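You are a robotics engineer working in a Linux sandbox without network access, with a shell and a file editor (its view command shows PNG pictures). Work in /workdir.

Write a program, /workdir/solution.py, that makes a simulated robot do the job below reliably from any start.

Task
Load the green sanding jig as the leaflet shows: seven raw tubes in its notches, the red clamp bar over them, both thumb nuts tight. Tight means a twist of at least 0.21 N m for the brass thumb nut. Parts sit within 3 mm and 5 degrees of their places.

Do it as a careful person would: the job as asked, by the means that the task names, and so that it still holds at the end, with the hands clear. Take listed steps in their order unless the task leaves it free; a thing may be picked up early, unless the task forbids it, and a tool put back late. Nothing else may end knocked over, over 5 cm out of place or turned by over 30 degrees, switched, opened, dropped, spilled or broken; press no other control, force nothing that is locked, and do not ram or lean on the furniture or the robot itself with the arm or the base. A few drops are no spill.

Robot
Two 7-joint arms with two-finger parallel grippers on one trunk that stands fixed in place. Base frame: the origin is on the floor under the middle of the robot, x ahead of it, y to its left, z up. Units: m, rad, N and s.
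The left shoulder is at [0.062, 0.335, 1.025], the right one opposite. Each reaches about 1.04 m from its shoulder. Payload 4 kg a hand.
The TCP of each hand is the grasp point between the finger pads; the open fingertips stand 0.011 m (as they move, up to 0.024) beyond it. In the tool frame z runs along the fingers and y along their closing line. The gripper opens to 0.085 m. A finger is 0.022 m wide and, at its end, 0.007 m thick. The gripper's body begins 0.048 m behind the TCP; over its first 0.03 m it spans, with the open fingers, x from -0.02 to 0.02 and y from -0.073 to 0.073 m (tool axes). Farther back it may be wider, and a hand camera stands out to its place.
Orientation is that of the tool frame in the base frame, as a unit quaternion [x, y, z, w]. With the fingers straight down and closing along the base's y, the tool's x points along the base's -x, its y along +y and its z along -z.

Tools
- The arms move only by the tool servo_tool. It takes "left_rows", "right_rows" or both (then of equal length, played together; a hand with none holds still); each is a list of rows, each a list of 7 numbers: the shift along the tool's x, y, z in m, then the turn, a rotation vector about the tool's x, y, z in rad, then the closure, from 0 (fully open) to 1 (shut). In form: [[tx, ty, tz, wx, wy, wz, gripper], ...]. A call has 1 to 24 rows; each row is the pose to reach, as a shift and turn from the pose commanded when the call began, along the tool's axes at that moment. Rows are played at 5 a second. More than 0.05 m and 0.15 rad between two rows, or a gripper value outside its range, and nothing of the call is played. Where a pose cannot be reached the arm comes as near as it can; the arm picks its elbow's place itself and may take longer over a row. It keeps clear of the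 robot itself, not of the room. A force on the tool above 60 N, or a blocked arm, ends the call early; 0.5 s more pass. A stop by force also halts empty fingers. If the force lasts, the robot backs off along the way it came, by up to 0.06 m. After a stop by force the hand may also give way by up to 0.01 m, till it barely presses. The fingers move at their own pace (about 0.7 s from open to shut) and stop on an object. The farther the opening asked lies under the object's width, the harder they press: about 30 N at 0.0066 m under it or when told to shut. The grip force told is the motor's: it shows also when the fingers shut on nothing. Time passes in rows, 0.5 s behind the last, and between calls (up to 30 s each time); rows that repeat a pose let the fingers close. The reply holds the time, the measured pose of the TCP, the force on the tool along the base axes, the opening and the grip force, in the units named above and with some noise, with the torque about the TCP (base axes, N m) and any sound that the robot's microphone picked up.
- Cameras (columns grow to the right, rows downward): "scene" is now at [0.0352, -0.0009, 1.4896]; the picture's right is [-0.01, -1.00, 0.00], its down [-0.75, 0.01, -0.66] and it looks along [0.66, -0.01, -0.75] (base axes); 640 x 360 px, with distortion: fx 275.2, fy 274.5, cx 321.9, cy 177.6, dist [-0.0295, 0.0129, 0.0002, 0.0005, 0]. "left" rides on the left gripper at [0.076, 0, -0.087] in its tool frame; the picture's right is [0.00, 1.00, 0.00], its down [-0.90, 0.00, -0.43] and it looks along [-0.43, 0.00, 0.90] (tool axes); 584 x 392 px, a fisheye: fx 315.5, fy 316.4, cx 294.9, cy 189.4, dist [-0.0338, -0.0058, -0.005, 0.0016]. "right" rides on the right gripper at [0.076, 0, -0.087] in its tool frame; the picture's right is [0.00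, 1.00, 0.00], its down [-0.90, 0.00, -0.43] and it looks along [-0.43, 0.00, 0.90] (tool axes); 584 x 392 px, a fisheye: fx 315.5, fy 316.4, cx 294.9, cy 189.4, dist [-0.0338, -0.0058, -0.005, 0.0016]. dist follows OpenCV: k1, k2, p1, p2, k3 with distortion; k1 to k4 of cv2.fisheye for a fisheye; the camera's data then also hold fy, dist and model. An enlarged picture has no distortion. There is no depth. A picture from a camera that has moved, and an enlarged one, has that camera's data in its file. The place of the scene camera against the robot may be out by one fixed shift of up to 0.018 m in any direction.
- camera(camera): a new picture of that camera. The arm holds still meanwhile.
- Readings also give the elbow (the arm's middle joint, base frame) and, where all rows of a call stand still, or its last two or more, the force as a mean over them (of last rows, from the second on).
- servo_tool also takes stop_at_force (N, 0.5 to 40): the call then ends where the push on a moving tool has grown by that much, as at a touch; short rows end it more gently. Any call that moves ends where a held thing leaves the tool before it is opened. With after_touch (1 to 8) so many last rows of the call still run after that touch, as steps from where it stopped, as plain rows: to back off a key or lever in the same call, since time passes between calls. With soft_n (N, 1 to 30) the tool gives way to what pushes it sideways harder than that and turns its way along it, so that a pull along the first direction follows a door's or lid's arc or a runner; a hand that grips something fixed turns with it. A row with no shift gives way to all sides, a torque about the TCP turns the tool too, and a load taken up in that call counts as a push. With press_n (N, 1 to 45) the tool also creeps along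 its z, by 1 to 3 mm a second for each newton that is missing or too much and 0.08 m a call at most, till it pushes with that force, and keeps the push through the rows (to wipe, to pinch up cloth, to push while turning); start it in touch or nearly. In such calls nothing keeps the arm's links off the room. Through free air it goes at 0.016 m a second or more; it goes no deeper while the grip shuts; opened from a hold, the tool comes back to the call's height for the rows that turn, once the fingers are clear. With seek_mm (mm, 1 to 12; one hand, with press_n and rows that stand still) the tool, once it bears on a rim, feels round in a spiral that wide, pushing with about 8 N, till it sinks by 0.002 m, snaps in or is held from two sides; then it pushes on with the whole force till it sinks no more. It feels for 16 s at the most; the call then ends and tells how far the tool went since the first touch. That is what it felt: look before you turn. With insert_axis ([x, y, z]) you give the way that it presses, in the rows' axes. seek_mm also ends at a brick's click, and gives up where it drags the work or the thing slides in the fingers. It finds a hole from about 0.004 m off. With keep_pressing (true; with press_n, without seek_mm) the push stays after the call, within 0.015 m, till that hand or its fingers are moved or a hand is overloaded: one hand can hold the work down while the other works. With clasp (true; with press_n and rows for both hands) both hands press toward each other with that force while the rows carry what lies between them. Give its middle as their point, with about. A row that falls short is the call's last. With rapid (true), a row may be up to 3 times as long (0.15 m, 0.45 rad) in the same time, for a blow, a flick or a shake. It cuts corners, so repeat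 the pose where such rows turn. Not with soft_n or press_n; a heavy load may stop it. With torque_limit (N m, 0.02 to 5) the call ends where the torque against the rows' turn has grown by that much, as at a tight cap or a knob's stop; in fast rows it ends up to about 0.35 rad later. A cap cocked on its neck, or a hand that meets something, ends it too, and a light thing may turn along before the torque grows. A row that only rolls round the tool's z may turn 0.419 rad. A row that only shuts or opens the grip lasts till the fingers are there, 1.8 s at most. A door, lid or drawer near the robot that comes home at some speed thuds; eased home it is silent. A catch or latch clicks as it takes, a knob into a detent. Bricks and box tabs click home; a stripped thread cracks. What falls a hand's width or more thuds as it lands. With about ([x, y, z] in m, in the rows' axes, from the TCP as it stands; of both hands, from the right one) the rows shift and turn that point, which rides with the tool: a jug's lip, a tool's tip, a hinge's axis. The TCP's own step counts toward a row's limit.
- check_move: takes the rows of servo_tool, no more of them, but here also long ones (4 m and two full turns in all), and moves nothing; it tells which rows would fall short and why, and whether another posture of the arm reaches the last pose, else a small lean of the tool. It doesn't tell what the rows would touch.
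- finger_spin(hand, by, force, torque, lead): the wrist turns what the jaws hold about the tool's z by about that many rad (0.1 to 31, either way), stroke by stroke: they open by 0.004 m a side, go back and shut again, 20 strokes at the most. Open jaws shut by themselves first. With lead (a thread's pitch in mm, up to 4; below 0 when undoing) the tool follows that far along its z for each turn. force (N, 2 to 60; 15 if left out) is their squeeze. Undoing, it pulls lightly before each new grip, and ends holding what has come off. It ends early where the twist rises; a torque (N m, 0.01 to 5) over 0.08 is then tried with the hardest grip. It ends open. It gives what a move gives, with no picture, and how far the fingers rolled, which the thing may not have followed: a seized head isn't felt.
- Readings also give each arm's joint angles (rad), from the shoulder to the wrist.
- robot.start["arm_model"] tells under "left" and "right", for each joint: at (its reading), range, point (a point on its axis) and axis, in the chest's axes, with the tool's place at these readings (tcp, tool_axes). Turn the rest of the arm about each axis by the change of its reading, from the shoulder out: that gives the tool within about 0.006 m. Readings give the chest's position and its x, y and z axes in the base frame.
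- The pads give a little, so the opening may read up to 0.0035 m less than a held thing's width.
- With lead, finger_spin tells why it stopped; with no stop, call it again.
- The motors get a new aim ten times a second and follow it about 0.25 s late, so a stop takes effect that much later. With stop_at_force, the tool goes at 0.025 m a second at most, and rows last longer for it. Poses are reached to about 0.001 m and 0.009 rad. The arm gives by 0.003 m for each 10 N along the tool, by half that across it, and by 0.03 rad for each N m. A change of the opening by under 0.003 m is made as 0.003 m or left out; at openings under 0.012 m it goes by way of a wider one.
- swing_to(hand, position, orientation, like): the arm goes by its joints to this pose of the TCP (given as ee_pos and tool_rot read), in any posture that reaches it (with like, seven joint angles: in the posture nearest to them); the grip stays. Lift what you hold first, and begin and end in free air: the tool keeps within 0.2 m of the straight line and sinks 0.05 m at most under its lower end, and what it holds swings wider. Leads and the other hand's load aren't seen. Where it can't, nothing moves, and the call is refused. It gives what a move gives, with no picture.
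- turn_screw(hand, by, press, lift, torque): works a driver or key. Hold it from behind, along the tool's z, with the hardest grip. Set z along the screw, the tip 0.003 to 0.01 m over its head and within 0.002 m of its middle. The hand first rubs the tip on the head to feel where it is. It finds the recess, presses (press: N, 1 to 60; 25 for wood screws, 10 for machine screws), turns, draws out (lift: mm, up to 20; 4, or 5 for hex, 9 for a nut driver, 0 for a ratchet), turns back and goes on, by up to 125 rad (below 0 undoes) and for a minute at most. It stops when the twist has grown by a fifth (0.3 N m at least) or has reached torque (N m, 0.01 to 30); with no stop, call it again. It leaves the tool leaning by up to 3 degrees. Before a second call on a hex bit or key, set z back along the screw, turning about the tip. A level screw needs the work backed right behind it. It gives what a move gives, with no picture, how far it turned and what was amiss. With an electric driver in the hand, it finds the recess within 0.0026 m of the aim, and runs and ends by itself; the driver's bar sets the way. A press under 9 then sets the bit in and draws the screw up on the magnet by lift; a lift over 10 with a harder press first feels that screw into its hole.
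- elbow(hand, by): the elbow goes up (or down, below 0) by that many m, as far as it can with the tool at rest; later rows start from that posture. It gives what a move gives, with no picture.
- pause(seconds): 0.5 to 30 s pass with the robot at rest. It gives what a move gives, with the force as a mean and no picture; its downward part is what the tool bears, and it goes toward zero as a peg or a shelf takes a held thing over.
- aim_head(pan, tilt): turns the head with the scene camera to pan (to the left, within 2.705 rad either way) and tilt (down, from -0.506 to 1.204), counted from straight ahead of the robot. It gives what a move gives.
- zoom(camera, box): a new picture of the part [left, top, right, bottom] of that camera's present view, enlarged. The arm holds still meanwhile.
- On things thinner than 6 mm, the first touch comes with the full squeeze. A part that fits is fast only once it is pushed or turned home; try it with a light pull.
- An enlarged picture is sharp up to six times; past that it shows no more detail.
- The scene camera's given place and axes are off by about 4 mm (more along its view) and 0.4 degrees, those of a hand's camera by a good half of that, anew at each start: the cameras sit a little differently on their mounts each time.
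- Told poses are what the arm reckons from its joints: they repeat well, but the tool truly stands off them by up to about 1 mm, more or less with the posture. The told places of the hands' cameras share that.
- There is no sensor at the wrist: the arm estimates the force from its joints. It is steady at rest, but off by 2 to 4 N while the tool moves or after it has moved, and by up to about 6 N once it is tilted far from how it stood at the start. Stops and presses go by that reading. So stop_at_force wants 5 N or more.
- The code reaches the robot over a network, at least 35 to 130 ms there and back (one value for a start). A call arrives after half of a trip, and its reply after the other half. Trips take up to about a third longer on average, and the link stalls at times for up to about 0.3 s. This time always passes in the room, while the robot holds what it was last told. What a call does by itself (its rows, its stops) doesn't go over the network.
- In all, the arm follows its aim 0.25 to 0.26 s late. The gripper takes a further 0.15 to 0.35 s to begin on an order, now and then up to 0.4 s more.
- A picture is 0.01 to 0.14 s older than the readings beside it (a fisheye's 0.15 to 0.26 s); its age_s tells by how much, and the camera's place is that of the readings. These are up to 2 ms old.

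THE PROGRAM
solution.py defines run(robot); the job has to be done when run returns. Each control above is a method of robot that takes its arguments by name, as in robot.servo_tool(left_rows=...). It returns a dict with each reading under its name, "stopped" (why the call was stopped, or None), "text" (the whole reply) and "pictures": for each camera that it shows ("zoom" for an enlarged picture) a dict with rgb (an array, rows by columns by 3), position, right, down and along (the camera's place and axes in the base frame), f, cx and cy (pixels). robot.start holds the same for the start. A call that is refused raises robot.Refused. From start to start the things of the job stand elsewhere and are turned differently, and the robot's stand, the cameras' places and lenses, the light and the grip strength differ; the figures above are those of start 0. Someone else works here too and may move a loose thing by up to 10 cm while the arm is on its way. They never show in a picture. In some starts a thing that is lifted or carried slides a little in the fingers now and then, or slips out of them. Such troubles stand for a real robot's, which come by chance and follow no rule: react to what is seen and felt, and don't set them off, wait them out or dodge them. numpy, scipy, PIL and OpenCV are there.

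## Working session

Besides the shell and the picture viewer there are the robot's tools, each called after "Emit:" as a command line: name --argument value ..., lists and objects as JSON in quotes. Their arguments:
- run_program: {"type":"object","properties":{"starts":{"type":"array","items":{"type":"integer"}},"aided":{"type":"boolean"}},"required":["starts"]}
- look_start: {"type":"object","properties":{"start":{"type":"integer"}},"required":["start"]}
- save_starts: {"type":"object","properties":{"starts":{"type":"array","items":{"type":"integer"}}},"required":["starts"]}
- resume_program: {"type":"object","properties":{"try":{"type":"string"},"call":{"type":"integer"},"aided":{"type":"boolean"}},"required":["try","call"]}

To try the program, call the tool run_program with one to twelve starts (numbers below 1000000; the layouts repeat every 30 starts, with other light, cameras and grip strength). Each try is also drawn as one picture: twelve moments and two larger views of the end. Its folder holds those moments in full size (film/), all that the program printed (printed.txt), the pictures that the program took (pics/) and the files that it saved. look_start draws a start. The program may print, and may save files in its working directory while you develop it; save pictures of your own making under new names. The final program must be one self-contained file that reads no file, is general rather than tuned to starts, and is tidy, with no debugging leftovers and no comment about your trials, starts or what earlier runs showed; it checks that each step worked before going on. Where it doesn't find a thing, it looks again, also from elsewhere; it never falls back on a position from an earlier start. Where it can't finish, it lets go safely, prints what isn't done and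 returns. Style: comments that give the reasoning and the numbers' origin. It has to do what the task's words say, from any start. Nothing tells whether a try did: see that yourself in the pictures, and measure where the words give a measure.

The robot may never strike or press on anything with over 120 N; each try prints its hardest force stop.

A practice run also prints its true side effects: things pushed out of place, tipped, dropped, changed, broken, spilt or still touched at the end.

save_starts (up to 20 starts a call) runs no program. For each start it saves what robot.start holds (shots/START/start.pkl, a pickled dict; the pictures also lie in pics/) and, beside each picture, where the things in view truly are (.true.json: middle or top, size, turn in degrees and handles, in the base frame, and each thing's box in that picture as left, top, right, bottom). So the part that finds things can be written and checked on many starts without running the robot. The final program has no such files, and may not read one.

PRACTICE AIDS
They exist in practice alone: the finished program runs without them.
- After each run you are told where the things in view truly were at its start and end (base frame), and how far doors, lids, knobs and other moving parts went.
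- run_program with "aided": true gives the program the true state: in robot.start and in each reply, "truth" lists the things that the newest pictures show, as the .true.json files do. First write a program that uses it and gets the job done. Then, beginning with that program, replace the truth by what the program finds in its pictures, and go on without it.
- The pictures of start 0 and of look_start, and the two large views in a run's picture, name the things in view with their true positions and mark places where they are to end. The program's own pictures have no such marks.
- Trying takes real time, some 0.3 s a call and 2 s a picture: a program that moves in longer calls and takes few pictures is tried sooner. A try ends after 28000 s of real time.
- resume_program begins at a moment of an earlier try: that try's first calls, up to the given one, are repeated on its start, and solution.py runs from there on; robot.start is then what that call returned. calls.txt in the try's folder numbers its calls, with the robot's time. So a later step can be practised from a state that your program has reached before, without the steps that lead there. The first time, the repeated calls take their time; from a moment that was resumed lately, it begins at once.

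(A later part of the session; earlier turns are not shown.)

```bash
cd /workdir && cat src/a_head.py src/b_cam.py src/c_arm.py
```

```text
"""Load the sanding jig: seven tubes into the notches, the clamp bar over them, both nuts tight.

The jig is bolted to its bench, so all geometry is kept in the jig's frame: the origin lies on
the bench under the middle of the plate, x runs along the notches away from the robot, y to the
left and z up. Each camera is first calibrated on the jig. Then every go starts from a fresh look
of the head at the whole bench, measures one thing closely with a hand's camera, and plans a grip
and a route against a box model of the room. A thing that leaves the fingers too little room is
first drawn free or laid aside. Whatever goes wrong ends in setting down what is held and looking
again. Lengths are in m and angles in rad.
"""
import contextlib
import functools
import heapq
import itertools

import cv2
import numpy as np
from scipy.spatial.transform import Rotation

BENCH_Z = 0.740                  # height of the bench top; the calibration takes up any rest
UP = np.array([0.0, 0.0, 1.0])
ACROSS = np.linspace(-1, 1, 9)


class Trouble(Exception):
    """The job cannot be finished."""


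class Setback(Exception):
    """A step went wrong; it is worth a new look and another go."""


def turn_z(angle):
    c, s = np.cos(angle), np.sin(angle)
    return np.array([[c, -s, 0.0], [s, c, 0.0], [0.0, 0.0, 1.0]])


def turn_y(angle):
    c, s = np.cos(angle), np.sin(angle)
    return np.array([[c, 0.0, s], [0.0, 1.0, 0.0], [-s, 0.0, c]])


def wrap(angle, period=2 * np.pi):
    return (angle + period / 2) % period - period / 2


def block(x, y, z):
    """All points with these coordinates; for three ranges, the corners of a box."""
    return np.array(list(itertools.product(x, y, z)), float)


def ring(radius, count):
    angles = (np.arange(count) + 0.5) * 2 * np.pi / count
    return radius * np.c_[np.cos(angles), np.sin(angles), np.zeros(count)]


def grid(x, y, z, step):
    """A level raster of points; rows go with x and columns with y."""
    return np.stack(np.meshgrid(np.arange(*x, step), np.arange(*y, step), [z], indexing='ij'), -1)[:, :, 0]


# ------------------------------------------------------------------------------------ cameras
# A hand's camera in the tool frame, from the robot's data: place, and right, down and along.
LENS = np.array([0.076, 0.0, -0.087])
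LENS_AXES = np.array([[0.0, 1.0, 0.0], [-0.9027, 0.0, -0.4303], [-0.4303, 0.0, 0.9027]])


class Camera:
    """One camera with its own mounting error and its own idea of where the jig stands."""

    def __init__(self, robot, name, raw, jig, arm=None):
        self.robot, self.name, self.raw, self.arm = robot, name, raw, arm
        # x, y and turn of the jig in the base frame; shift and turn of the true camera in its own axes
        self.setting = np.r_[jig, np.zeros(6)]
        self.grey = None         # the tint of the bare bench, which is this camera's colour cast

    @property
    def jig(self):
        return self.setting[:3]

    def told(self, picture):
        """Place and axes (base frame) that the robot reckons for a picture."""
        axes = np.array([picture['right'], picture['down'], picture['along']])
        if self.arm is None:
            return np.array(picture['position']), axes
        # A hand camera's place is taken from the TCP reading, which the moves go by too.
        return self.arm.told_position + LENS @ LENS_AXES.T @ axes, axes

    def place(self, told, setting=None):
        """The true place and axes, in the jig's frame, for a told place and axes."""
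        position, axes = told
        setting = self.setting if setting is None else setting
        position = position + setting[3:6] @ axes - [setting[0], setting[1], BENCH_Z]
        return position @ turn_z(setting[2]), cv2.Rodrigues(setting[6:])[0] @ axes @ turn_z(setting[2])

    def look(self, points):
        """An enlarged picture of the part of the view that holds these points."""
        if self.arm is None:
            told = self.told(self.raw)
        else:
            tool = self.arm.told_rotation
            told = self.arm.told_position + tool.apply(LENS), tool.apply(LENS_AXES)
        position, axes = self.place(told)
        local = (np.asarray(points) - position) @ axes.T
        slope = local[:, :2] / local[:, 2:]
        if self.arm is not None:
            slope[:, 1] = np.minimum(slope[:, 1], 0.15)        # lower down it only sees the fingers
            size = np.linalg.norm(slope, axis=1, keepdims=True) + 1e-9
            slope *= np.arctan(size) / size                    # a fisheye's pixels go with the angle
        pixels = slope * self.raw['f'] + [self.raw['cx'], self.raw['cy']]
        whole = np.array(self.raw['rgb'].shape[1::-1])
        half = np.clip(np.ptp(pixels, axis=0) / 2 + 8, whole / 12, whole / 2)      # sharp up to six times
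        middle = np.clip((pixels.max(0) + pixels.min(0)) / 2, half, whole - half)
        box = [int(v) for v in np.r_[middle - half, middle + half]]
        picture = self.robot.zoom(camera=self.name, box=box)['pictures']['zoom']
        return View(self, self.told(picture), picture['rgb'], picture['f'], [picture['cx'], picture['cy']])


class View:
    """An enlarged picture, which is a plain pinhole image."""

    def __init__(self, camera, told, rgb, f, centre):
        self.camera, self.told, self.f, self.centre = camera, told, f, np.array(centre)
        self.log = np.log(cv2.GaussianBlur(np.float32(rgb), (0, 0), 0.8) + 4)
        self.tint = self.log[..., :2] - self.log[..., 1:]      # log R/G and log G/B: the same in light and shade
        # The fingers fill a hand camera's picture from 0.09 rad below its axis on.
        self.last_row = rgb.shape[0] - 1 if camera.arm is None else min(rgb.shape[0] - 1, centre[1] + 0.09 * f)
        self.maps = {}

    @property
    def eye(self):
        return self.camera.place(self.told)[0]

    def project(self, points, setting=None):
        position, axes = self.camera.place(self.told, setting)
        local = (points - position) @ axes.T
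        return local[..., :2] / local[..., 2:] * self.f + self.centre

    def pick(self, image, pixels):
        """The image's values at these pixels; NaN where the picture shows nothing of use."""
        flat = np.float32(pixels).reshape(len(pixels), -1, 2)
        values = cv2.remap(image, flat, None, cv2.INTER_LINEAR, borderValue=(np.nan,) * 3)
        values[flat[..., 1] > self.last_row] = np.nan
        return values.reshape(pixels.shape[:-1] + image.shape[2:])

    def sample(self, stuff, points):
        """How much the picture looks like the stuff at these points."""
        return self.pick(self.likeness(stuff), self.project(points))

    def likeness(self, stuff):
        if stuff not in self.maps:
            self.maps[stuff] = np.float32(likeness(self, stuff))
        return self.maps[stuff]


def likeness(view, stuff):
    """A map from 0 to 1 of where a view shows some stuff. Tints count from the bench's grey, and
    each ramp runs from the nearest other tint in the room to that of the stuff."""
    if stuff == 'not green':
        return 1 - view.likeness('green')
    grey = view.camera.grey if view.camera.grey is not None else np.median(view.tint, axis=(0, 1))
    a, b = np.moveaxis(view.tint - grey, -1, 0)

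    def ramp(value, none, full):
        return np.clip((value - none) / (full - none), 0, 1)

    if stuff == 'green':
        return ramp(a, 0, -0.35)
    if stuff == 'red':
        return ramp(a - b, 0.1, 0.8) * ramp(a, 0.1, 0.3)
    if stuff == 'brass':
        return ramp(b - a, 0.1, 0.7) * ramp(b, 0.2, 0.5)
    if stuff == 'wood':          # tubes hide much of the cradle, so they count half
        return np.maximum(ramp(b, 0.12, 0.24) * ramp(b - a, 0.6, 0.4) * ramp(a, 0.6, 0.4), view.likeness('brown') / 2)
    # Raw steel is a faint brown: warmer than the bench, less yellow than wood and less red than
    # the bar. A highlight washes the tint out as much as it brightens.
    shine = np.clip(np.exp(view.log[..., 1] - np.median(view.log[..., 1])), 1, 2)
    brown = np.minimum.reduce([ramp((a + 0.4 * b) * shine, 0.04, 0.16), ramp(b - 0.3 * a, 0.2, 0.09), ramp(a, 0.45, 0.25)])
    # Where wood or red borders on grey the blend looks brown too, but only in a thin line.
    return cv2.morphologyEx(cv2.medianBlur(np.float32(brown), 3), cv2.MORPH_OPEN, np.ones((3, 3)))


# ------------------------------------------------------------------------- fitting to pictures
EDGE_NOISE = 0.0015              # scatter of one edge point, reflections included
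EDGE_BIAS = 0.002                # how much too fat or thin blur and ramps can make a whole outline


class Outline:
    """Marks along the silhouette of a convex body, which a view should show as the edge of some
    stuff. A placing (a Setting or a Thing) says where the body's points lie and are seen."""

    def __init__(self, view, stuff, corners, placing, spacing, only_along=None):
        self.view, self.image = view, view.likeness(stuff)
        pixels = np.float32(placing.project(view, corners))
        corners = corners[cv2.convexHull(pixels, clockwise=False, returnPoints=False)[:, 0]]
        points, ways = [], []
        for a, b in zip(corners, np.roll(corners, -1, axis=0)):
            length = np.linalg.norm(b - a)
            if only_along is None or abs((b - a) @ only_along) > length / 2:
                count = int(length / spacing) + 1
                points += [a + (b - a) * (i + 0.5) / count for i in range(count)]
                ways += [(b - a) / length] * count
        self.points, self.ways = np.array(points), np.array(ways)

    def search(self, placing, reach):
        """Find, across the line at each mark and within reach, where the stuff ends most sharply."""
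        pixels = placing.project(self.view, self.points)
        along = placing.project(self.view, self.points + 1e-4 * self.ways) - pixels
        along /= np.linalg.norm(along, axis=1, keepdims=True)
        self.outward = along[:, ::-1] * [1, -1]
        self.scale = np.linalg.norm(placing.world(self.points) - self.view.eye, axis=1).mean() / self.view.f
        soft = max(1.2, 0.0004 / self.scale)                   # pixels: just above the lens blur
        half, span = int(5 * soft), int(2 * reach / self.scale) + 1        # both in half pixels
        across = np.arange(-span - half, span + half + 1) / 2
        spots = (pixels[:, None, None] + across[:, None, None] * self.outward[:, None, None]
                 + np.array([-1.2, 0, 1.2])[:, None] * soft * along[:, None, None])
        profile = self.view.pick(self.image, spots).mean(2)
        offsets = np.arange(-half, half + 1) / 2
        kernel = -offsets * np.exp(-0.5 * (offsets / soft) ** 2)
        fall = np.lib.stride_tricks.sliding_window_view(profile, len(kernel), axis=1) @ (kernel / kernel[:half].sum())
        self.seen = np.isfinite(fall[:, span])
        fall = np.nan_to_num(fall)
        best = fall.argmax(1)
        inner = np.clip(best, 1, 2 * span - 1)
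        left, peak, right = (fall[np.arange(len(fall)), inner + k] for k in (-1, 0, 1))
        shift = (inner - span + np.clip(0.5 * (left - right) / (left - 2 * peak + right - 1e-9), -1, 1)) / 2
        self.edge = pixels + shift[:, None] * self.outward
        # A fall of under 0.12 is grain; from 0.32 on it is a clear edge.
        self.strength = np.where(self.seen & (best == inner), np.clip(peak / 0.2 - 0.6, 0, 1), 0)

    def misses(self, placing):
        return ((placing.project(self.view, self.points) - self.edge) * self.outward).sum(1) * self.scale

    def hits(self, placing):
        """How many marks lie on an edge."""
        return (self.strength * (np.abs(self.misses(placing)) < EDGE_BIAS)).sum()


def fit(outlines, placing, guess, spread, reaches):
    """Shift the values till placing(values) puts the outlines on the pictures' edges, searching
    ever closer. spread is how far each value may plausibly lie from its guess."""
    values, spread = np.array(guess, float), np.array(spread, float)
    # Each outline gets an unknown for its bias, or that would be mistaken for distance.
    swell = np.repeat(np.eye(len(outlines)), [len(outline.points) for outline in outlines], axis=0) * EDGE_BIAS

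    def misses(values):
        return np.concatenate([outline.misses(placing(values)) for outline in outlines])

    for reach in reaches:
        for outline in outlines:
            outline.search(placing(values), reach)
        strength = np.concatenate([outline.strength for outline in outlines])
        miss = misses(values)
        slopes = np.c_[np.stack([misses(values + nudge) - miss for nudge in np.diag(spread) * 1e-3], 1) * 1e3, swell]
        pull = np.r_[(guess - values) / spread, np.zeros(len(outlines))]
        change = np.zeros_like(pull)
        for tolerance in (reach, reach / 2, reach / 4, reach / 4):         # stray edges lose their say
            weight = strength / (1 + ((miss + slopes @ change) / tolerance) ** 2) / EDGE_NOISE ** 2
            change = np.linalg.solve(slopes.T * weight @ slopes + np.eye(len(pull)), pull - slopes.T * weight @ miss)
        values += change[:len(values)] * spread
    return values


# The jig's own marks, as measured on it: green plate, white label and four hexagon bolts.
PLATE = block((-0.158, 0.158), (-0.128, 0.128), (0, 0.010))
LABEL = block((-0.0487, -0.0313), (-0.0558, 0.0558), (0.0102,))
BOLTS = [np.vstack([ring(0.0062, 6) + [x, y, z] for z in (0.010, 0.0145)])
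         for x in (-0.040, 0.136) for y in (-0.116, 0.116)]
# Spots on the bare plate; on the label, the bench and the combs next to them; on the bench alone.
GREEN_SPOTS = np.vstack([block((-0.051, -0.027), 0.05 * ACROSS, (0.010,)),
                         block(0.14 * ACROSS, (-0.124, -0.105, 0.105, 0.124), (0.010,)),
                         block((-0.07, 0.0, 0.04, 0.085), 0.09 * ACROSS, (0.010,))])
PLAIN_SPOTS = np.vstack([block((-0.044, -0.039, -0.034), 0.05 * ACROSS, (0.010,)),
                         block(0.14 * ACROSS, (-0.145, -0.133, 0.133, 0.145), (0.005,)),
                         block((-0.116, -0.102, 0.102, 0.116), 0.09 * ACROSS, (0.022,))])
GREY_SPOTS = np.vstack([block(0.14 * ACROSS, (-0.135, 0.135, 0.145), (0,)), block((-0.19, -0.175), 0.2 * ACROSS, (0,))])


def spot_jig(camera, views, reach, step, turns=(0,)):
    """Move the camera's idea of the jig to where green and plain spots fit the views best.
    Returns their contrast there, which is about 0.7 for a jig in plain sight."""
    shifts = grid((-reach, reach), (-reach, reach), 0, step).reshape(-1, 1, 3)

    def greenness(spots):
        values = np.hstack([view.sample('green', spots + shifts) for view in views])
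        return np.nansum(values, 1) / (np.isfinite(values).sum(1) + 10)    # few spots in view prove little

    contrast = np.array([greenness(GREEN_SPOTS @ turn_z(turn).T) - greenness(PLAIN_SPOTS @ turn_z(turn).T)
                         for turn in turns])
    turn, shift = np.unravel_index(contrast.argmax(), contrast.shape)
    camera.setting[:3] += np.r_[(turn_z(camera.jig[2]) @ shifts[shift, 0])[:2], turns[turn]]
    return contrast.max()


class Setting:
    """The jig as a camera with this setting would see it."""

    def __init__(self, values):
        self.values = values

    def world(self, points):
        return points

    def project(self, view, points):
        return view.project(points, self.values)


def calibrate(camera, views):
    """Fit the jig's place and the camera's mounting error to the jig's marks, and take the colour
    cast. Returns the share of the marks' outlines that lie on an edge."""
    # The robot's data give a hand camera's place to a few mm, the head's to 18 mm, and axes to 0.4 degrees.
    spread = [0.05, 0.05, 0.05] + [0.004 if camera.arm else 0.012] * 3 + [0.006] * 3
    rough = Setting(camera.setting)
    marks = [Outline(view, 'not green', mark, rough, 0.005) for view in views for mark in BOLTS + [LABEL]]
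    # Only the plate's long sides are clean: the end stops stand on its short ones.
    sides = [Outline(view, 'green', PLATE, rough, 0.012, only_along=[1, 0, 0]) for view in views]
    camera.setting = fit(marks + sides, Setting, camera.setting, spread, (0.006, 0.004, 0.003, 0.002, 0.0015))
    camera.grey = np.nanmedian(np.vstack([view.pick(view.tint, view.project(GREY_SPOTS)) for view in views]), axis=0)
    for view in views:
        view.maps.clear()
    return sum(mark.hits(Setting(camera.setting)) for mark in marks) / (sum(mark.seen.sum() for mark in marks) + 10)


# --------------------------------------------------------------------------------------- arms
# A hand's pose is [x, y, z, heading, tilt, roll]. With all three angles zero the fingers point
# down and close along y, and the hand's camera is on the far side. Heading turns that about the
# vertical, tilt swings the fingers toward the camera's side and roll swings them to the left.
FINGERS_DOWN = Rotation.from_euler('x', np.pi)
FULL_GAP = 0.085
FINGERTIP = 0.024                # beyond the TCP, with the jaws nearly shut
WRIST_BACK = 0.3095              # wrist centre behind the TCP, from the arm's model
REACH = 0.712                    # shoulder to wrist with the elbow still bent; 0.735 is a straight arm
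PARK = (0.39, 0.41, 0.97)        # base frame: off the bench, short of the shelf, out of the head's view
TOUCH = 6                        # N: the force reading is off by up to 4 N on the move


def attitude(poses):
    """The tool's rotation for a pose, or for rows of poses."""
    return Rotation.from_euler('ZXY', np.asarray(poses)[..., [3, 5, 4]] * [1, 1, -1]) * FINGERS_DOWN


def raised(pose, by):
    return pose + [0, 0, by, 0, 0, 0]


def above(pose, height):
    """The pose drawn back to this height in the plane between the fingers."""
    back = turn_z(pose[3]) @ [0, -np.tan(pose[5]), 1]
    return pose + np.r_[back * (height - pose[2]), 0, 0, 0]


def steps(start, goals, step):
    """Poses along straight legs, spaced well inside servo_tool's 0.05 m and 0.15 rad."""
    path = []
    for goal in goals:
        change = goal - start
        count = int(max(np.linalg.norm(change[:3]) / step, np.abs(change[3:]).sum() / 0.11)) + 1
        path += [start + change * (i + 1) / count for i in range(count)]
        start = goal


class Arm:
    """An arm that moves in the jig's frame as its own camera has measured it, so that the errors
    of seeing and of reaching cancel."""

    def __init__(self, robot, side, jig):
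        self.robot, self.side = robot, side
        self.sign = 1 if side == 'left' else -1
        self.eye = Camera(robot, side, robot.start['pictures'][side], jig, self)
        self.model = {key: np.array(value, float) for key, value in robot.start['arm_model'][side].items()}
        self.chest = np.array(robot.start['chest position'])
        self.closure = 0.0
        self.parked = True
        self.read(robot.start)

    def read(self, reply):
        self.told_position = np.array(reply[self.side + '_ee_pos'])
        self.told_rotation = Rotation.from_quat(reply[self.side + '_tool_rot'])
        self.joints = np.array(reply[self.side + '_joint angles'])
        self.gap = reply[self.side + '_finger_gap']
        self.twist = reply[self.side + '_moment'][2]
        self.aim = self.told_position, self.told_rotation
        return reply

    def to_base(self, poses):
        x, y, yaw = self.eye.jig
        poses = np.array(poses, float)
        poses[..., :3] = poses[..., :3] @ turn_z(yaw).T + [x, y, BENCH_Z]
        poses[..., 3] += yaw
        return poses

    def from_base(self, points):
        x, y, yaw = self.eye.jig
        return (np.asarray(points) - [x, y, BENCH_Z]) @ turn_z(yaw)

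    @property
    def shoulder(self):
        return self.from_base(self.chest + self.model['point'][1])

    def bearing(self, point):
        """The heading at which the last joint is in the middle of its range."""
        out = point - self.shoulder
        return np.arctan2(out[1], out[0])

    @property
    def pose(self):
        """The measured pose. Its heading counts whole turns of the last joint, so that a
        straight leg to any ordinary heading unwinds the wrist instead of jamming it."""
        position = self.from_base(self.told_position)
        heading, roll, tilt = (self.told_rotation * FINGERS_DOWN.inv()).as_euler('ZXY')
        wound = self.bearing(position) + self.joints[6] * np.sign(self.model['axis'][6][2])
        return np.r_[position, wound + wrap(heading - self.eye.jig[2] - wound), -tilt, roll]

    @property
    def park_pose(self):
        return np.r_[self.from_base(np.array(PARK) * [1, self.sign, 1]), 0, 0, 0]

    @property
    def gate(self):
        """Every way between the parking place and the bench leads through here, round the shelf."""
        return np.array([-0.24, 0.18 * self.sign, 0.18, 0, 0.1, 0])

    def viewing(self, target, heading, tilt, height):
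        """The pose that shows the target in the middle of the part of the picture that the
        fingers leave free (0.25 rad above its axis), drawn toward the shoulder if too far."""
        pose = np.array([0, 0, 0, heading, tilt, 0.0])
        tool = attitude(pose)
        sight = tool.apply([0, -0.25, 1] @ LENS_AXES)
        pose[:3] = target + sight * height / sight[2] - tool.apply(LENS)
        out = pose[:3] - tool.apply([0, 0, WRIST_BACK]) - self.shoulder
        pose[:2] -= out[:2] * max(0, 1 - np.sqrt((REACH - 0.015) ** 2 - out[2] ** 2) / np.hypot(*out[:2]))
        return pose

    def forward(self, joints):
        """TCP, tool axes, joint places and joint axes (base frame) at these joint angles."""
        turn, shift, places, axes = np.eye(3), self.chest, [], []
        for angle, point, axis in zip(joints - self.model['at'], self.model['point'], self.model['axis']):
            places.append(turn @ point + shift)
            axes.append(turn @ axis)
            turn = turn @ cv2.Rodrigues(axis * angle)[0]
            shift = places[-1] - turn @ point
        return turn @ self.model['tcp'] + shift, turn @ self.model['tool_axes'].T, np.array(places), np.array(axes)

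    def foresee(self, joints, path):
        """Joint angles and joint places along a path. The servo takes the smallest joint
        change for each step, so a least-norm solution foretells where the elbow will go."""
        path = self.to_base(path)
        for goal, axes_wanted in zip(path, attitude(path).as_matrix()):
            for _ in range(2):
                tcp, tool, places, axes = self.forward(joints)
                jacobian = np.vstack([np.cross(axes, tcp - places).T, axes.T])
                miss = np.r_[goal[:3] - tcp, Rotation.from_matrix(axes_wanted @ tool.T).as_rotvec()]
                joints = joints + jacobian.T @ np.linalg.solve(jacobian @ jacobian.T + 1e-5 * np.eye(6), miss)
            yield joints, self.from_base(places)

    def posture(self, joints, start, goal):
        return list(self.foresee(joints, steps(start, [goal], 0.02)))[-1][0]

    def park_joints(self):
        """The parked posture with the elbow straight above the line from shoulder to wrist."""
        upright = np.array([0, 0.1, 0, 1.9, 0, 1.1, 0])
        return self.posture(upright, np.r_[self.from_base(self.forward(upright)[0]), 0, 0, 0], self.park_pose)

    def gate_joints(self):
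        return self.posture(self.park_joints, self.park_pose, self.gate)

    def overreach(self, poses):
        """How much farther than the arm is long the wrist would be from the shoulder."""
        wrist = np.asarray(poses)[..., :3] - attitude(poses).apply([0, 0, WRIST_BACK])
        return np.linalg.norm(wrist - self.shoulder, axis=-1) - REACH

    def can_follow(self, goals):
        """Whether, from the gate on, the joints stay in range and the forearm off the shelf."""
        low, high = self.model['range'].T
        for joints, places in self.foresee(self.gate_joints, steps(self.gate, goals, 0.03)):
            forearm = Boxes(np.linspace(places[3], places[5], 9), np.tile(np.eye(3), (9, 1, 1)), np.full((9, 3), 0.055))
            # Near 0 the sixth joint lines up its neighbours, and the wrist would flip over.
            if (joints < low + 0.1).any() or (joints > high - 0.1).any() or joints[5] < 0.3 or forearm.clearance(SHELF) < 0:
                return False
        return True

    def play(self, rows, **options):
        """Play rows as they are; returns why the call was stopped, or None."""
        self.parked = False
        return self.read(self.robot.servo_tool(**{self.side + '_rows': np.asarray(rows).tolist()}, **options))['stopped']

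    def move(self, *goals, gap=None, step=0.04, **options):
        """Go through the goals, a step in each row; returns why the arm stopped early, or None."""
        if gap is not None:
            self.closure = 1 - gap / FULL_GAP
        path = self.to_base(steps(self.pose, goals, step))
        path = np.vstack([path, path[-1], path[-1]])           # two more rows let the arm settle
        for part in np.array_split(path, len(path) // 20 + 1):
            origin, back = self.aim[0], self.aim[1].inv()
            rows = np.c_[back.apply(part[:, :3] - origin), (back * attitude(part)).as_rotvec(),
                         np.full(len(part), self.closure)]
            stopped = self.play(rows, **options)
            short = part[-1, :3] - self.told_position
            askew = (attitude(part[-1]) * self.told_rotation.inv()).as_rotvec()
            # Poses are reached to 1 mm and 0.009 rad; several times that is a failure.
            if stopped or np.linalg.norm(short) > 0.006 or np.linalg.norm(askew) > 0.03:
                return stopped or 'the arm fell short'
            # Rows count from the commanded pose, which is not told. The reading scatters
            # round it by up to 1 mm and the goal drifts from it, so the two are blended.
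            self.aim = self.told_position + 0.7 * short, Rotation.from_rotvec(0.7 * askew) * self.told_rotation
        return None

    def go(self, *goals, **options):
        """Move, and take it as a setback if the arm does not get there."""
        stopped = self.move(*goals, **options)
        if stopped:
            raise Setback(stopped.split(';')[0])

    def set_gap(self, gap):
        self.closure, aim = 1 - gap / FULL_GAP, self.aim
        if not self.play([[0, 0, 0, 0, 0, 0, self.closure]]):
            self.aim = aim

    def park(self):
        """Go to the parking place, and into the posture that all plans start from."""
        self.move(self.park_pose)
        if np.linalg.norm(self.forward(self.joints)[2] - self.forward(self.park_joints)[2], axis=1).max() > 0.04:
            goal = self.to_base(self.park_pose)
            self.read(self.robot.swing_to(hand=self.side, position=goal[:3].tolist(),
                                          orientation=attitude(goal).as_quat().tolist(), like=self.park_joints.tolist()))
        self.parked = True

    def withdraw(self):
        """Set down whatever the hand holds, right where it is, rise clear of it and park."""
        if self.parked:
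            return
        if self.closure == 1:
            if self.gap > 0.005:
                self.move(raised(self.pose, FINGERTIP - self.pose[2]), step=0.004, stop_at_force=TOUCH)
            self.set_gap(self.gap + 0.006)     # no wider, since there may be things beside it
        if self.pose[2] < 0.11:                # from there up, the fingertips clear a nut on its stud
            self.move(above(self.pose, 0.115), step=0.015)
        if self.move(self.gate) and self.move(self.gate):
            raise Trouble('the %s arm cannot get clear of the bench' % self.side)
        self.park()
```

```bash
cd /workdir && cat src/d_things.py src/e_room.py
```

```text
# ------------------------------------------------------------------------------------- things
class Kind:
    """A sort of loose thing: its colour, half its size, and corners that span its outline."""

    def __init__(self, name, stuff, size, turns, corners=None):
        self.name, self.stuff, self.half = name, stuff, np.array(size) / 2
        self.turns = turns       # degrees of heading, either way, at which to look for it
        self.corners = block(*np.outer(self.half, (-1, 1))) if corners is None else corners


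# A tube's underside mirrors the ground, so its outline ends 4 mm under its axis. A nut shows
# only its knurled disc, the upper 8 mm. The cradle is a board with a slotted rail at each end.
TUBE = Kind('tube', 'brown', (0.300, 0.0127, 0.0127), 90,
            np.vstack([np.maximum(ring(0.0064, 16)[:, ::-1] + [x, 0, 0], [x, -1, -0.004]) for x in (-0.1497, 0.1497)]))
BAR = Kind('bar', 'red', (0.254, 0.024, 0.012), 90)
NUT = Kind('nut', 'brass', (0.0285, 0.0285, 0.016), 0, np.vstack([ring(0.0147, 24) + [0, 0, z] for z in (0.001, 0.008)]))
CRADLE = Kind('cradle', 'wood', (0.208, 0.218, 0.022), 45,
              np.vstack([block((-0.104, 0.104), (-y, y), z) for y, z in ((0.109, (-0.011, -0.003)), (0.095, (0.011,)))]))
LEVEL = [0.01, 0.01, 1e-4, 0.03, 1e-4]         # spread of a fit that keeps height and pitch


class Thing:
    """A thing at a pose: x, y, z of its middle, heading and pitch of its length."""

    def __init__(self, kind, pose):
        self.kind, self.pose = kind, np.array(pose, float)
        self.centre, (self.heading, self.pitch) = self.pose[:3], self.pose[3:]
        self.axes = turn_z(self.heading) @ turn_y(-self.pitch)

    def world(self, points):
        return points @ self.axes.T + self.centre

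    def project(self, view, points):
        return view.project(self.world(points))

    @property
    def ends(self):
        return self.world(np.array([[-1, 0, 0], [1, 0, 0]]) * self.kind.half)

    def turned(self, heading):
        """The same thing with its heading, or the opposite one, renamed."""
        return Thing(self.kind, [*self.centre, heading, self.pitch * np.sign(np.cos(heading - self.heading))])

    def at(self, x, y, z):
        return Thing(self.kind, [x, y, z, self.heading, self.pitch])

    def slid(self, eye, z):
        """The thing moved along its line of sight to this height."""
        sight = self.centre - eye
        return self.at(*(eye + sight * (z - eye[2]) / sight[2]))

    def distance(self, other):
        """How far its ends lie from those of another thing; infinite for another kind."""
        if other.kind is not self.kind:
            return np.inf
        if self.kind is NUT:
            return np.linalg.norm(self.centre - other.centre)
        return min(np.linalg.norm(self.ends[::way] - other.ends, axis=1).max() for way in (1, -1))

    def filling(self, views, lengths):
        """At these distances along it: above 0 where the views show its colour, below 0 where
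        they show something else. Three tracks are taken, as a hole or a stud may break one."""
        half = self.kind.half
        tracks = self.world(block(lengths, half[1] * np.array([-0.7, 0, 0.7]), [half[2] / 2]))
        return sum(np.nan_to_num(view.sample(self.kind.stuff, tracks) - 0.5) for view in views).reshape(-1, 3).max(1)

    def centred(self, views):
        """The thing slid along its length, by up to 30 mm, to where its colour fills it best. Of
        equally good places the nearest counts, since an end may be out of sight."""
        if self.kind is NUT:
            return self
        half = int(1000 * self.kind.half[0])
        scores = np.convolve(self.filling(views, np.arange(-half - 30, half + 31) / 1000), np.ones(2 * half + 1), 'valid')
        shift = min(np.flatnonzero(scores > scores.max() - 0.5) - 30, key=abs)
        return self.at(*self.world(np.array([shift / 1000, 0, 0])))

    def shows_an_end(self, view):
        """Whether its colour ends within about 15 mm of where one of its ends should be."""
        steps = np.linspace(0.008, 0.022, 8)
        return any(self.filling([view], way * (self.kind.half[0] - steps)).mean() > 0
                   > self.filling([view], way * (self.kind.half[0] + steps)).mean() for way in (1, -1))

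    def refined(self, views, spread, reaches):
        """The thing at the pose that fits the views best. spread bounds the change along it,
        across it, upward, in heading and in pitch. The result also holds the views, the points
        of its axis that they show, and its support: the share of its outline on an edge."""
        def changed(by):
            return Thing(self.kind, self.pose + np.r_[turn_z(self.heading) @ by[:3], by[3:] * (self.kind is not NUT)])

        outlines = [Outline(view, self.kind.stuff, self.kind.corners, self, 0.008) for view in views]
        thing = changed(fit(outlines, changed, np.zeros(5), spread, reaches))
        thing.views = views
        thing.seen = thing.world(np.vstack([outline.points[outline.seen] for outline in outlines]) * [1, 0, 0])
        thing.support = min(outline.hits(thing) / (outline.seen.sum() + 3) for outline in outlines)
        return thing


# Measured on the jig: the tops of the studs, notches 28 mm apart, the bar resting on the tubes,
# and a nut where it meets the thread.
STUDS = [np.array([-0.110, y, 0.063]) for y in (0.113, -0.113)]
PLACES = {TUBE: [Thing(TUBE, [0, 0.028 * k, 0.028, 0, 0]) for k in range(3, -4, -1)],
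          BAR: [Thing(BAR, [-0.110, 0, 0.0403, np.pi / 2, 0])],
          NUT: [Thing(NUT, [x, y, 0.062, 0, 0]) for x, y, _ in STUDS]}
CELL = 0.002                     # a plan view's raster, about two of the head's enlarged pixels


def plan_view(views, stuff, z):
    """The stuff as seen from straight above, taking all of it to lie at this height."""
    points = grid((-0.40, 0.34), (-0.50, 0.42), z, CELL)
    layers = np.array([view.sample(stuff, points) for view in views])
    image = np.nansum(layers, 0) / np.maximum(np.isfinite(layers).sum(0), 1)
    x, y = points[..., 0], points[..., 1]
    image[(x > 0.2) & (np.abs(y) < 0.235)] = 0             # the leaflet's drawings
    image[(x < -0.25) | (y > 0.345) | (y < -0.44)] = 0     # beside the bench: its red legs, the shelf
    return points, np.float32(image)


def spot(views, kind, z, least):
    """Places where a rectangle of the kind's size is filled with its colour, to at least this
    share, and its surroundings are not; best first."""
    points, image = plan_view(views, kind.stuff, z)
    size = np.int32(kind.half[1::-1] / CELL) * 2 + 1
    wider = size + 2 * max(3, size.min() // 4)
    side = int(np.hypot(*image.shape))
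    hits = []
    for heading in np.radians(np.arange(-kind.turns, kind.turns + 1, 1.5)):    # a tube's ends move by 2 cells
        c, s = np.cos(heading), np.sin(heading)
        to_image = np.array([[c, s, 0], [-s, c, 0]])
        to_image[:, 2] = np.array(image.shape[::-1]) / 2 - to_image[:, :2] @ [side / 2, side / 2]
        turned = cv2.warpAffine(image, to_image, (side, side), flags=cv2.INTER_LINEAR | cv2.WARP_INVERSE_MAP)
        inside = cv2.blur(turned, size)
        around = (cv2.blur(turned, wider) * wider.prod() - inside * size.prod()) / (wider.prod() - size.prod())
        score = inside - around
        for row, column in np.argwhere((score > least / 2) & (score == cv2.dilate(score, np.ones((5, 5))))):
            place = points[0, 0] + np.r_[(to_image @ [column, row, 1])[::-1], 0] * CELL
            hits.append((score[row, column], Thing(kind, [*place, heading, 0])))
    things, core = [], block(np.linspace(-1, 1, 31), ACROSS[2:7], (0,)) * kind.half
    for _, thing in sorted(hits, key=lambda hit: -hit[0]):
        cells = (thing.world(core) - points[0, 0]) / CELL
        if cv2.remap(image, *np.float32(cells.T[1::-1]), cv2.INTER_LINEAR).mean() > least:
            things.append(thing)
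            # What one thing explains does not count again.
            image[(np.abs((points - thing.centre) @ thing.axes) < kind.half + 0.004).all(-1)] = 0
    return things


def resting_height(thing, others):
    """The height of a thing's middle if it lies in the cradle, on the jig or on the bench."""
    half = thing.kind.half[2]
    for other in others:
        if other.kind is CRADLE and (np.abs((thing.centre - other.centre) @ other.axes)[:2] < 0.098).all():
            return half + (0.0157 if thing.kind is TUBE else 0.008)        # its slots, its board
    if (np.abs(thing.centre[:2]) < PLATE.max(0)[:2]).all():
        on_combs = thing.kind is not NUT and np.abs(thing.ends[:, 1]).max() < 0.1
        return half + (0.0217 if on_combs else 0.010)                      # the notches, the plate
    return half


def find_things(views, places, least=0.5):
    """Everything that the views show on the bench. One eye tells no height, so a thing that
    lines up with one of the places is taken to be as high as that, and any other to be at rest."""
    eye = views[0].eye
    things = [cradle.refined(views, LEVEL, (0.02, 0.01, 0.005, 0.003)) for cradle in spot(views, CRADLE, 0.011, 0.45)[:1]]
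    for kind in PLACES:
        for thing in spot(views, kind, 0.02 if kind is TUBE else 0.012, least)[:len(PLACES[kind])]:
            # The bar's place lies 30 mm above the plan view, where it looks 11 mm too long.
            heights = [place.centre[2] for place in places
                       if thing.slid(eye, place.centre[2]).distance(place) < (0.02 if kind is BAR else 0.012)]
            thing = thing.slid(eye, heights[0] if heights else resting_height(thing, things))
            things.append(thing.refined(views, LEVEL, (0.008, 0.004)).centred(views).refined(views, LEVEL, (0.004, 0.002)))
    return things


# A nut that has fallen may lie any way up. These headings and pitches are about 9 degrees apart.
ATTITUDES = [(heading, pitch) for pitch in np.linspace(0, np.pi, 21)
             for heading in np.linspace(0, 2 * np.pi, int(40 * np.sin(pitch)) + 1, endpoint=False)]


def nut_rest(pitch):
    """How high a pitched nut's middle is when an edge of its collar or disc is on the ground."""
    return max(r * abs(np.sin(pitch)) - z * np.cos(pitch) for r, z in ((0.008, -0.008), (0.0143, -0.003), (0.0143, 0.008)))


def nut_sketch(axis):
    """How a nut with this axis looks along z, in mm. One layer tells where it shows brass; the
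    other is above 0 where it is busy with knurls and rims, and below 0 on its plain faces."""
    x, y = np.mgrid[-18:19, -18:19]
    a, b, c = axis
    slant = np.hypot(a, b) + 1e-9
    along, across = (a * x + b * y) / slant, (a * y - b * x) / slant

    def cylinder(radius, low, high):
        beyond = (along - np.clip(along, low * slant, high * slant)) / (abs(c) + 0.02)
        return np.clip(0.5 + radius - np.hypot(across, beyond), 0, 1)

    if c < 0:                    # its top faces the eye
        bore, plain = cylinder(4, 8, 8), cylinder(13, 8, 8) * (1 - cylinder(5.5, 8, 8))
    else:
        bore, plain = cylinder(4, -8, -8), cylinder(13, -3, -3) * (1 - cylinder(9.5, -8, -3))
    brass = np.maximum(cylinder(14.5, -3, 8), cylinder(8, -8, 0)) - bore
    return np.float32(np.dstack([brass, brass - 2 * plain]))


def fallen_nut(near, views, others):
    """The nut near this point if a pair of views shows that it does not stand upright, else None."""
    patch = grid((-0.028, 0.0281), (-0.028, 0.0281), 0, 0.00025)
    frames = [Rotation.align_vectors([near - view.eye], [UP])[0].as_matrix() for view in views]
    scores = []
    for view, frame in zip(views, frames):
        spots = near + patch @ frame.T
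        brass = np.nan_to_num(view.sample('brass', spots))
        light = cv2.GaussianBlur(np.nan_to_num(view.pick(view.log[..., 1], view.project(spots))), (0, 0), 1)
        # Within 2 mm, the light on a plain face varies by under 8 %, and on a rim by over 20 %.
        busy = np.clip((cv2.morphologyEx(light, cv2.MORPH_GRADIENT, np.ones((7, 7))) - 0.08) / 0.12, 0, 1)
        image = cv2.blur(np.float32(np.dstack([brass - 0.5, brass * (busy - 0.42)])), (5, 5))[::4, ::4]
        sketches = [nut_sketch(Thing(NUT, [0, 0, 0, *pose]).axes[:, 2] @ frame) for pose in ATTITUDES]
        scores.append([cv2.matchTemplate(image, sketch, cv2.TM_CCORR).ravel() for sketch in sketches])
    scores = np.array(scores)
    best = scores.max(2).sum(0).argmax()
    heading, pitch = ATTITUDES[best]
    if pitch < 0.35 or scores[:, best].max(1).min() < 250:     # a nut in plain sight scores 300 to 500
        return None
    # Each view gives two coordinates of its middle, across the line of sight.
    shifts = patch[72:-72:4, 72:-72:4, :2].reshape(-1, 2)[scores[:, best].argmax(1)]
    centre = near + np.linalg.lstsq(np.vstack([frame.T[:2] for frame in frames]), shifts.ravel(), rcond=None)[0]
    nut = Thing(NUT, [*centre, heading, np.pi if pitch > np.pi - 0.35 else pitch])
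    z = resting_height(nut, others) - NUT.half[2] + nut_rest(nut.pitch)
    return nut.at(*centre[:2], z) if abs(centre[2] - z) < 0.005 else nut


def located(thing, views, others):
    """A thing's pose from a hand's pair of close views, or None if they do not show it there."""
    for rise in (0, 0.015, 0.03, 0.045):       # it may lie on top of something
        rough = thing.slid(thing.views[0].eye, thing.centre[2] + rise)
        rough = rough.refined(thing.views + views, [0.01, 0.01, 0.01, 0.03, 0.04], (0.012, 0.008, 0.005)).centred(views)
        close = rough.refined(views, [0.005, 0.005, 0.005, 0.02, 0.02], (0.005, 0.003, 0.002))
        if thing.kind is NUT and (nut := fallen_nut(close.centre, views, others)):
            return nut
        if close.support > 0.35:               # a shiny tube gives 0.5 or more, bare ground next to none
            # A flank that is hidden or mirrors its ground makes a thing seem up to 7 mm too high.
            # So the height of that ground counts where it can; a grip that is too deep is safe.
            z = resting_height(close, others)
            if -0.004 < close.seen[:, 2].mean() - z < 0.008 and abs(close.pitch) < 0.03:
                return Thing(thing.kind, [*close.centre[:2], z, close.heading, 0]).refined(views, LEVEL, (0.004, 0.002))
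            return close
    return None


# ---------------------------------------------------------------------------------- obstacles
class Boxes:
    """A set of boxes, or one such set for each of many poses."""

    def __init__(self, centres, axes, halves):
        self.centres, self.axes, self.halves = centres, axes, halves

    def __add__(self, other):
        return Boxes(*(np.concatenate(pair) for pair in zip(vars(self).values(), vars(other).values())))

    def placed(self, axes, centre):
        return Boxes(self.centres @ np.swapaxes(axes, -1, -2) + centre[..., None, :],
                     axes[..., None, :, :] @ self.axes, self.halves)

    def widened(self, by):
        return Boxes(self.centres, self.axes, self.halves + [by, by, 0])

    def clearance(self, fixed):
        """The least gap to a fixed set, measured along the boxes' own axes (never too large)."""
        offset = (fixed.centres - self.centres[..., None, :])[..., None, :]
        axes, halves = self.axes[..., None, :, :], self.halves[:, None, None, :]
        share = np.abs(np.swapaxes(axes, -1, -2) @ fixed.axes)
        mine = np.abs(offset @ axes) - halves - fixed.halves[:, None] @ np.swapaxes(share, -1, -2)
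        theirs = np.abs(offset @ fixed.axes) - fixed.halves[:, None] - halves @ share
        return np.maximum(mine, theirs).max(-1).min()


def boxes(*ranges):
    """Upright boxes, each given by its x, y and z range."""
    ranges = np.array(ranges, float)
    return Boxes(ranges.mean(2), np.tile(np.eye(3), (len(ranges), 1, 1)), np.ptp(ranges, axis=2) / 2)


# What stands fixed round the jig, as measured from it. The jig: plate, combs, end stops, studs
# and bolts. The leaflet leans back by 25 degrees. The shelf: front upright, upper boards, side.
JIG = boxes(((-0.158, 0.158), (-0.128, 0.128), (0, 0.010)),
            *[((x - 0.012, x + 0.012), (-0.099, 0.099), (0, 0.031)) for x in (-0.110, 0.110)],
            *[((x - 0.004, x + 0.004), (-0.1, 0.1), (0, 0.031)) for x in (-0.155, 0.155)],
            *[((x - 0.004, x + 0.004), (y - 0.004, y + 0.004), (0, z)) for x, y, z in STUDS],
            *[tuple(zip(bolt.min(0), bolt.max(0))) for bolt in BOLTS])
BENCH = boxes(((-0.2, 0.29), (-0.403, 0.347), (-0.7, 0)))
LEAFLET = boxes(((0, 0.1), (-0.21, 0.21), (0, 0.32))).placed(turn_y(np.radians(25)), np.array([0.162, 0, 0]))
SHELF = boxes(((-0.148, -0.085), (0.355, 1.3), (-0.7, 1.3)), ((-0.148, 0.4), (0.355, 1.3), (0.28, 1.3)),
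              ((-0.148, 0.4), (0.395, 1.3), (-0.7, 1.3)))
# A round thing gets a box a little under its diameter, since the corners overstate it.
SHAPES = {TUBE: boxes(((-0.15, 0.15), (-0.0055, 0.0055), (-0.0055, 0.0055))),
          BAR: boxes(((-0.127, 0.127), (-0.012, 0.012), (-0.006, 0.006))),
          NUT: boxes(((-0.0135, 0.0135), (-0.0135, 0.0135), (-0.008, 0.008))),
          CRADLE: boxes(((-0.104, 0.104), (-0.109, 0.109), (-0.011, -0.003)),
                        *[((x - 0.008, x + 0.008), (-0.109, 0.109), (-0.011, 0.011)) for x in (-0.096, 0.096)])}


def shape(thing):
    return SHAPES[thing.kind].placed(thing.axes, thing.centre)


def room_with(things):
    return sum(map(shape, things), JIG + BENCH + LEAFLET + SHELF)


@functools.lru_cache
def hand_shape(narrow, wide):
    """The space that a hand takes (tool frame) while its jaws move between two openings:
    fingertips, fingers, knuckles, body, camera and wrist."""
    # A finger swings on a link of 57 mm, so its tip draws back as it opens.
    tip = FINGERTIP - 0.05715 + np.sqrt(0.05715 ** 2 - (narrow / 2 - 0.0059) ** 2)
    fingers = [((-0.011, 0.011), sorted([side * narrow / 2, side * (wide / 2 + thick)]), (tip - back, tip - front))
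               for side in (-1, 1) for thick, front, back in ((0.007, 0, 0.006), (0.013, 0.006, 0.037))]
    return boxes(*fingers, ((-0.018, 0.018), (-wide / 2 - 0.034, wide / 2 + 0.034), (-0.048, tip - 0.037)),
                 ((-0.02, 0.02), (-0.073, 0.073), (-0.085, -0.048)),
                 ((-0.056, 0.097), (-0.046, 0.046), (-0.19, -0.08)),
                 ((-0.045, 0.045), (-0.045, 0.045), (-0.355, -0.19)))


def is_clear(body, start, goals, room, margin):
    """Whether a body that rides with the tool keeps this far from the room along straight legs."""
    def clearance(poses):
        return body.placed(attitude(poses).as_matrix(), poses[:, :3]).clearance(room)

    return clearance(start[None]) > margin and clearance(steps(start, goals, 0.015)) > margin


def can_travel(arm, poses, room):
    """Whether the empty hand can go from the gate through these poses."""
    return is_clear(hand_shape(FULL_GAP, FULL_GAP), arm.gate, poses, room, 0.005) and arm.can_follow(poses)
```

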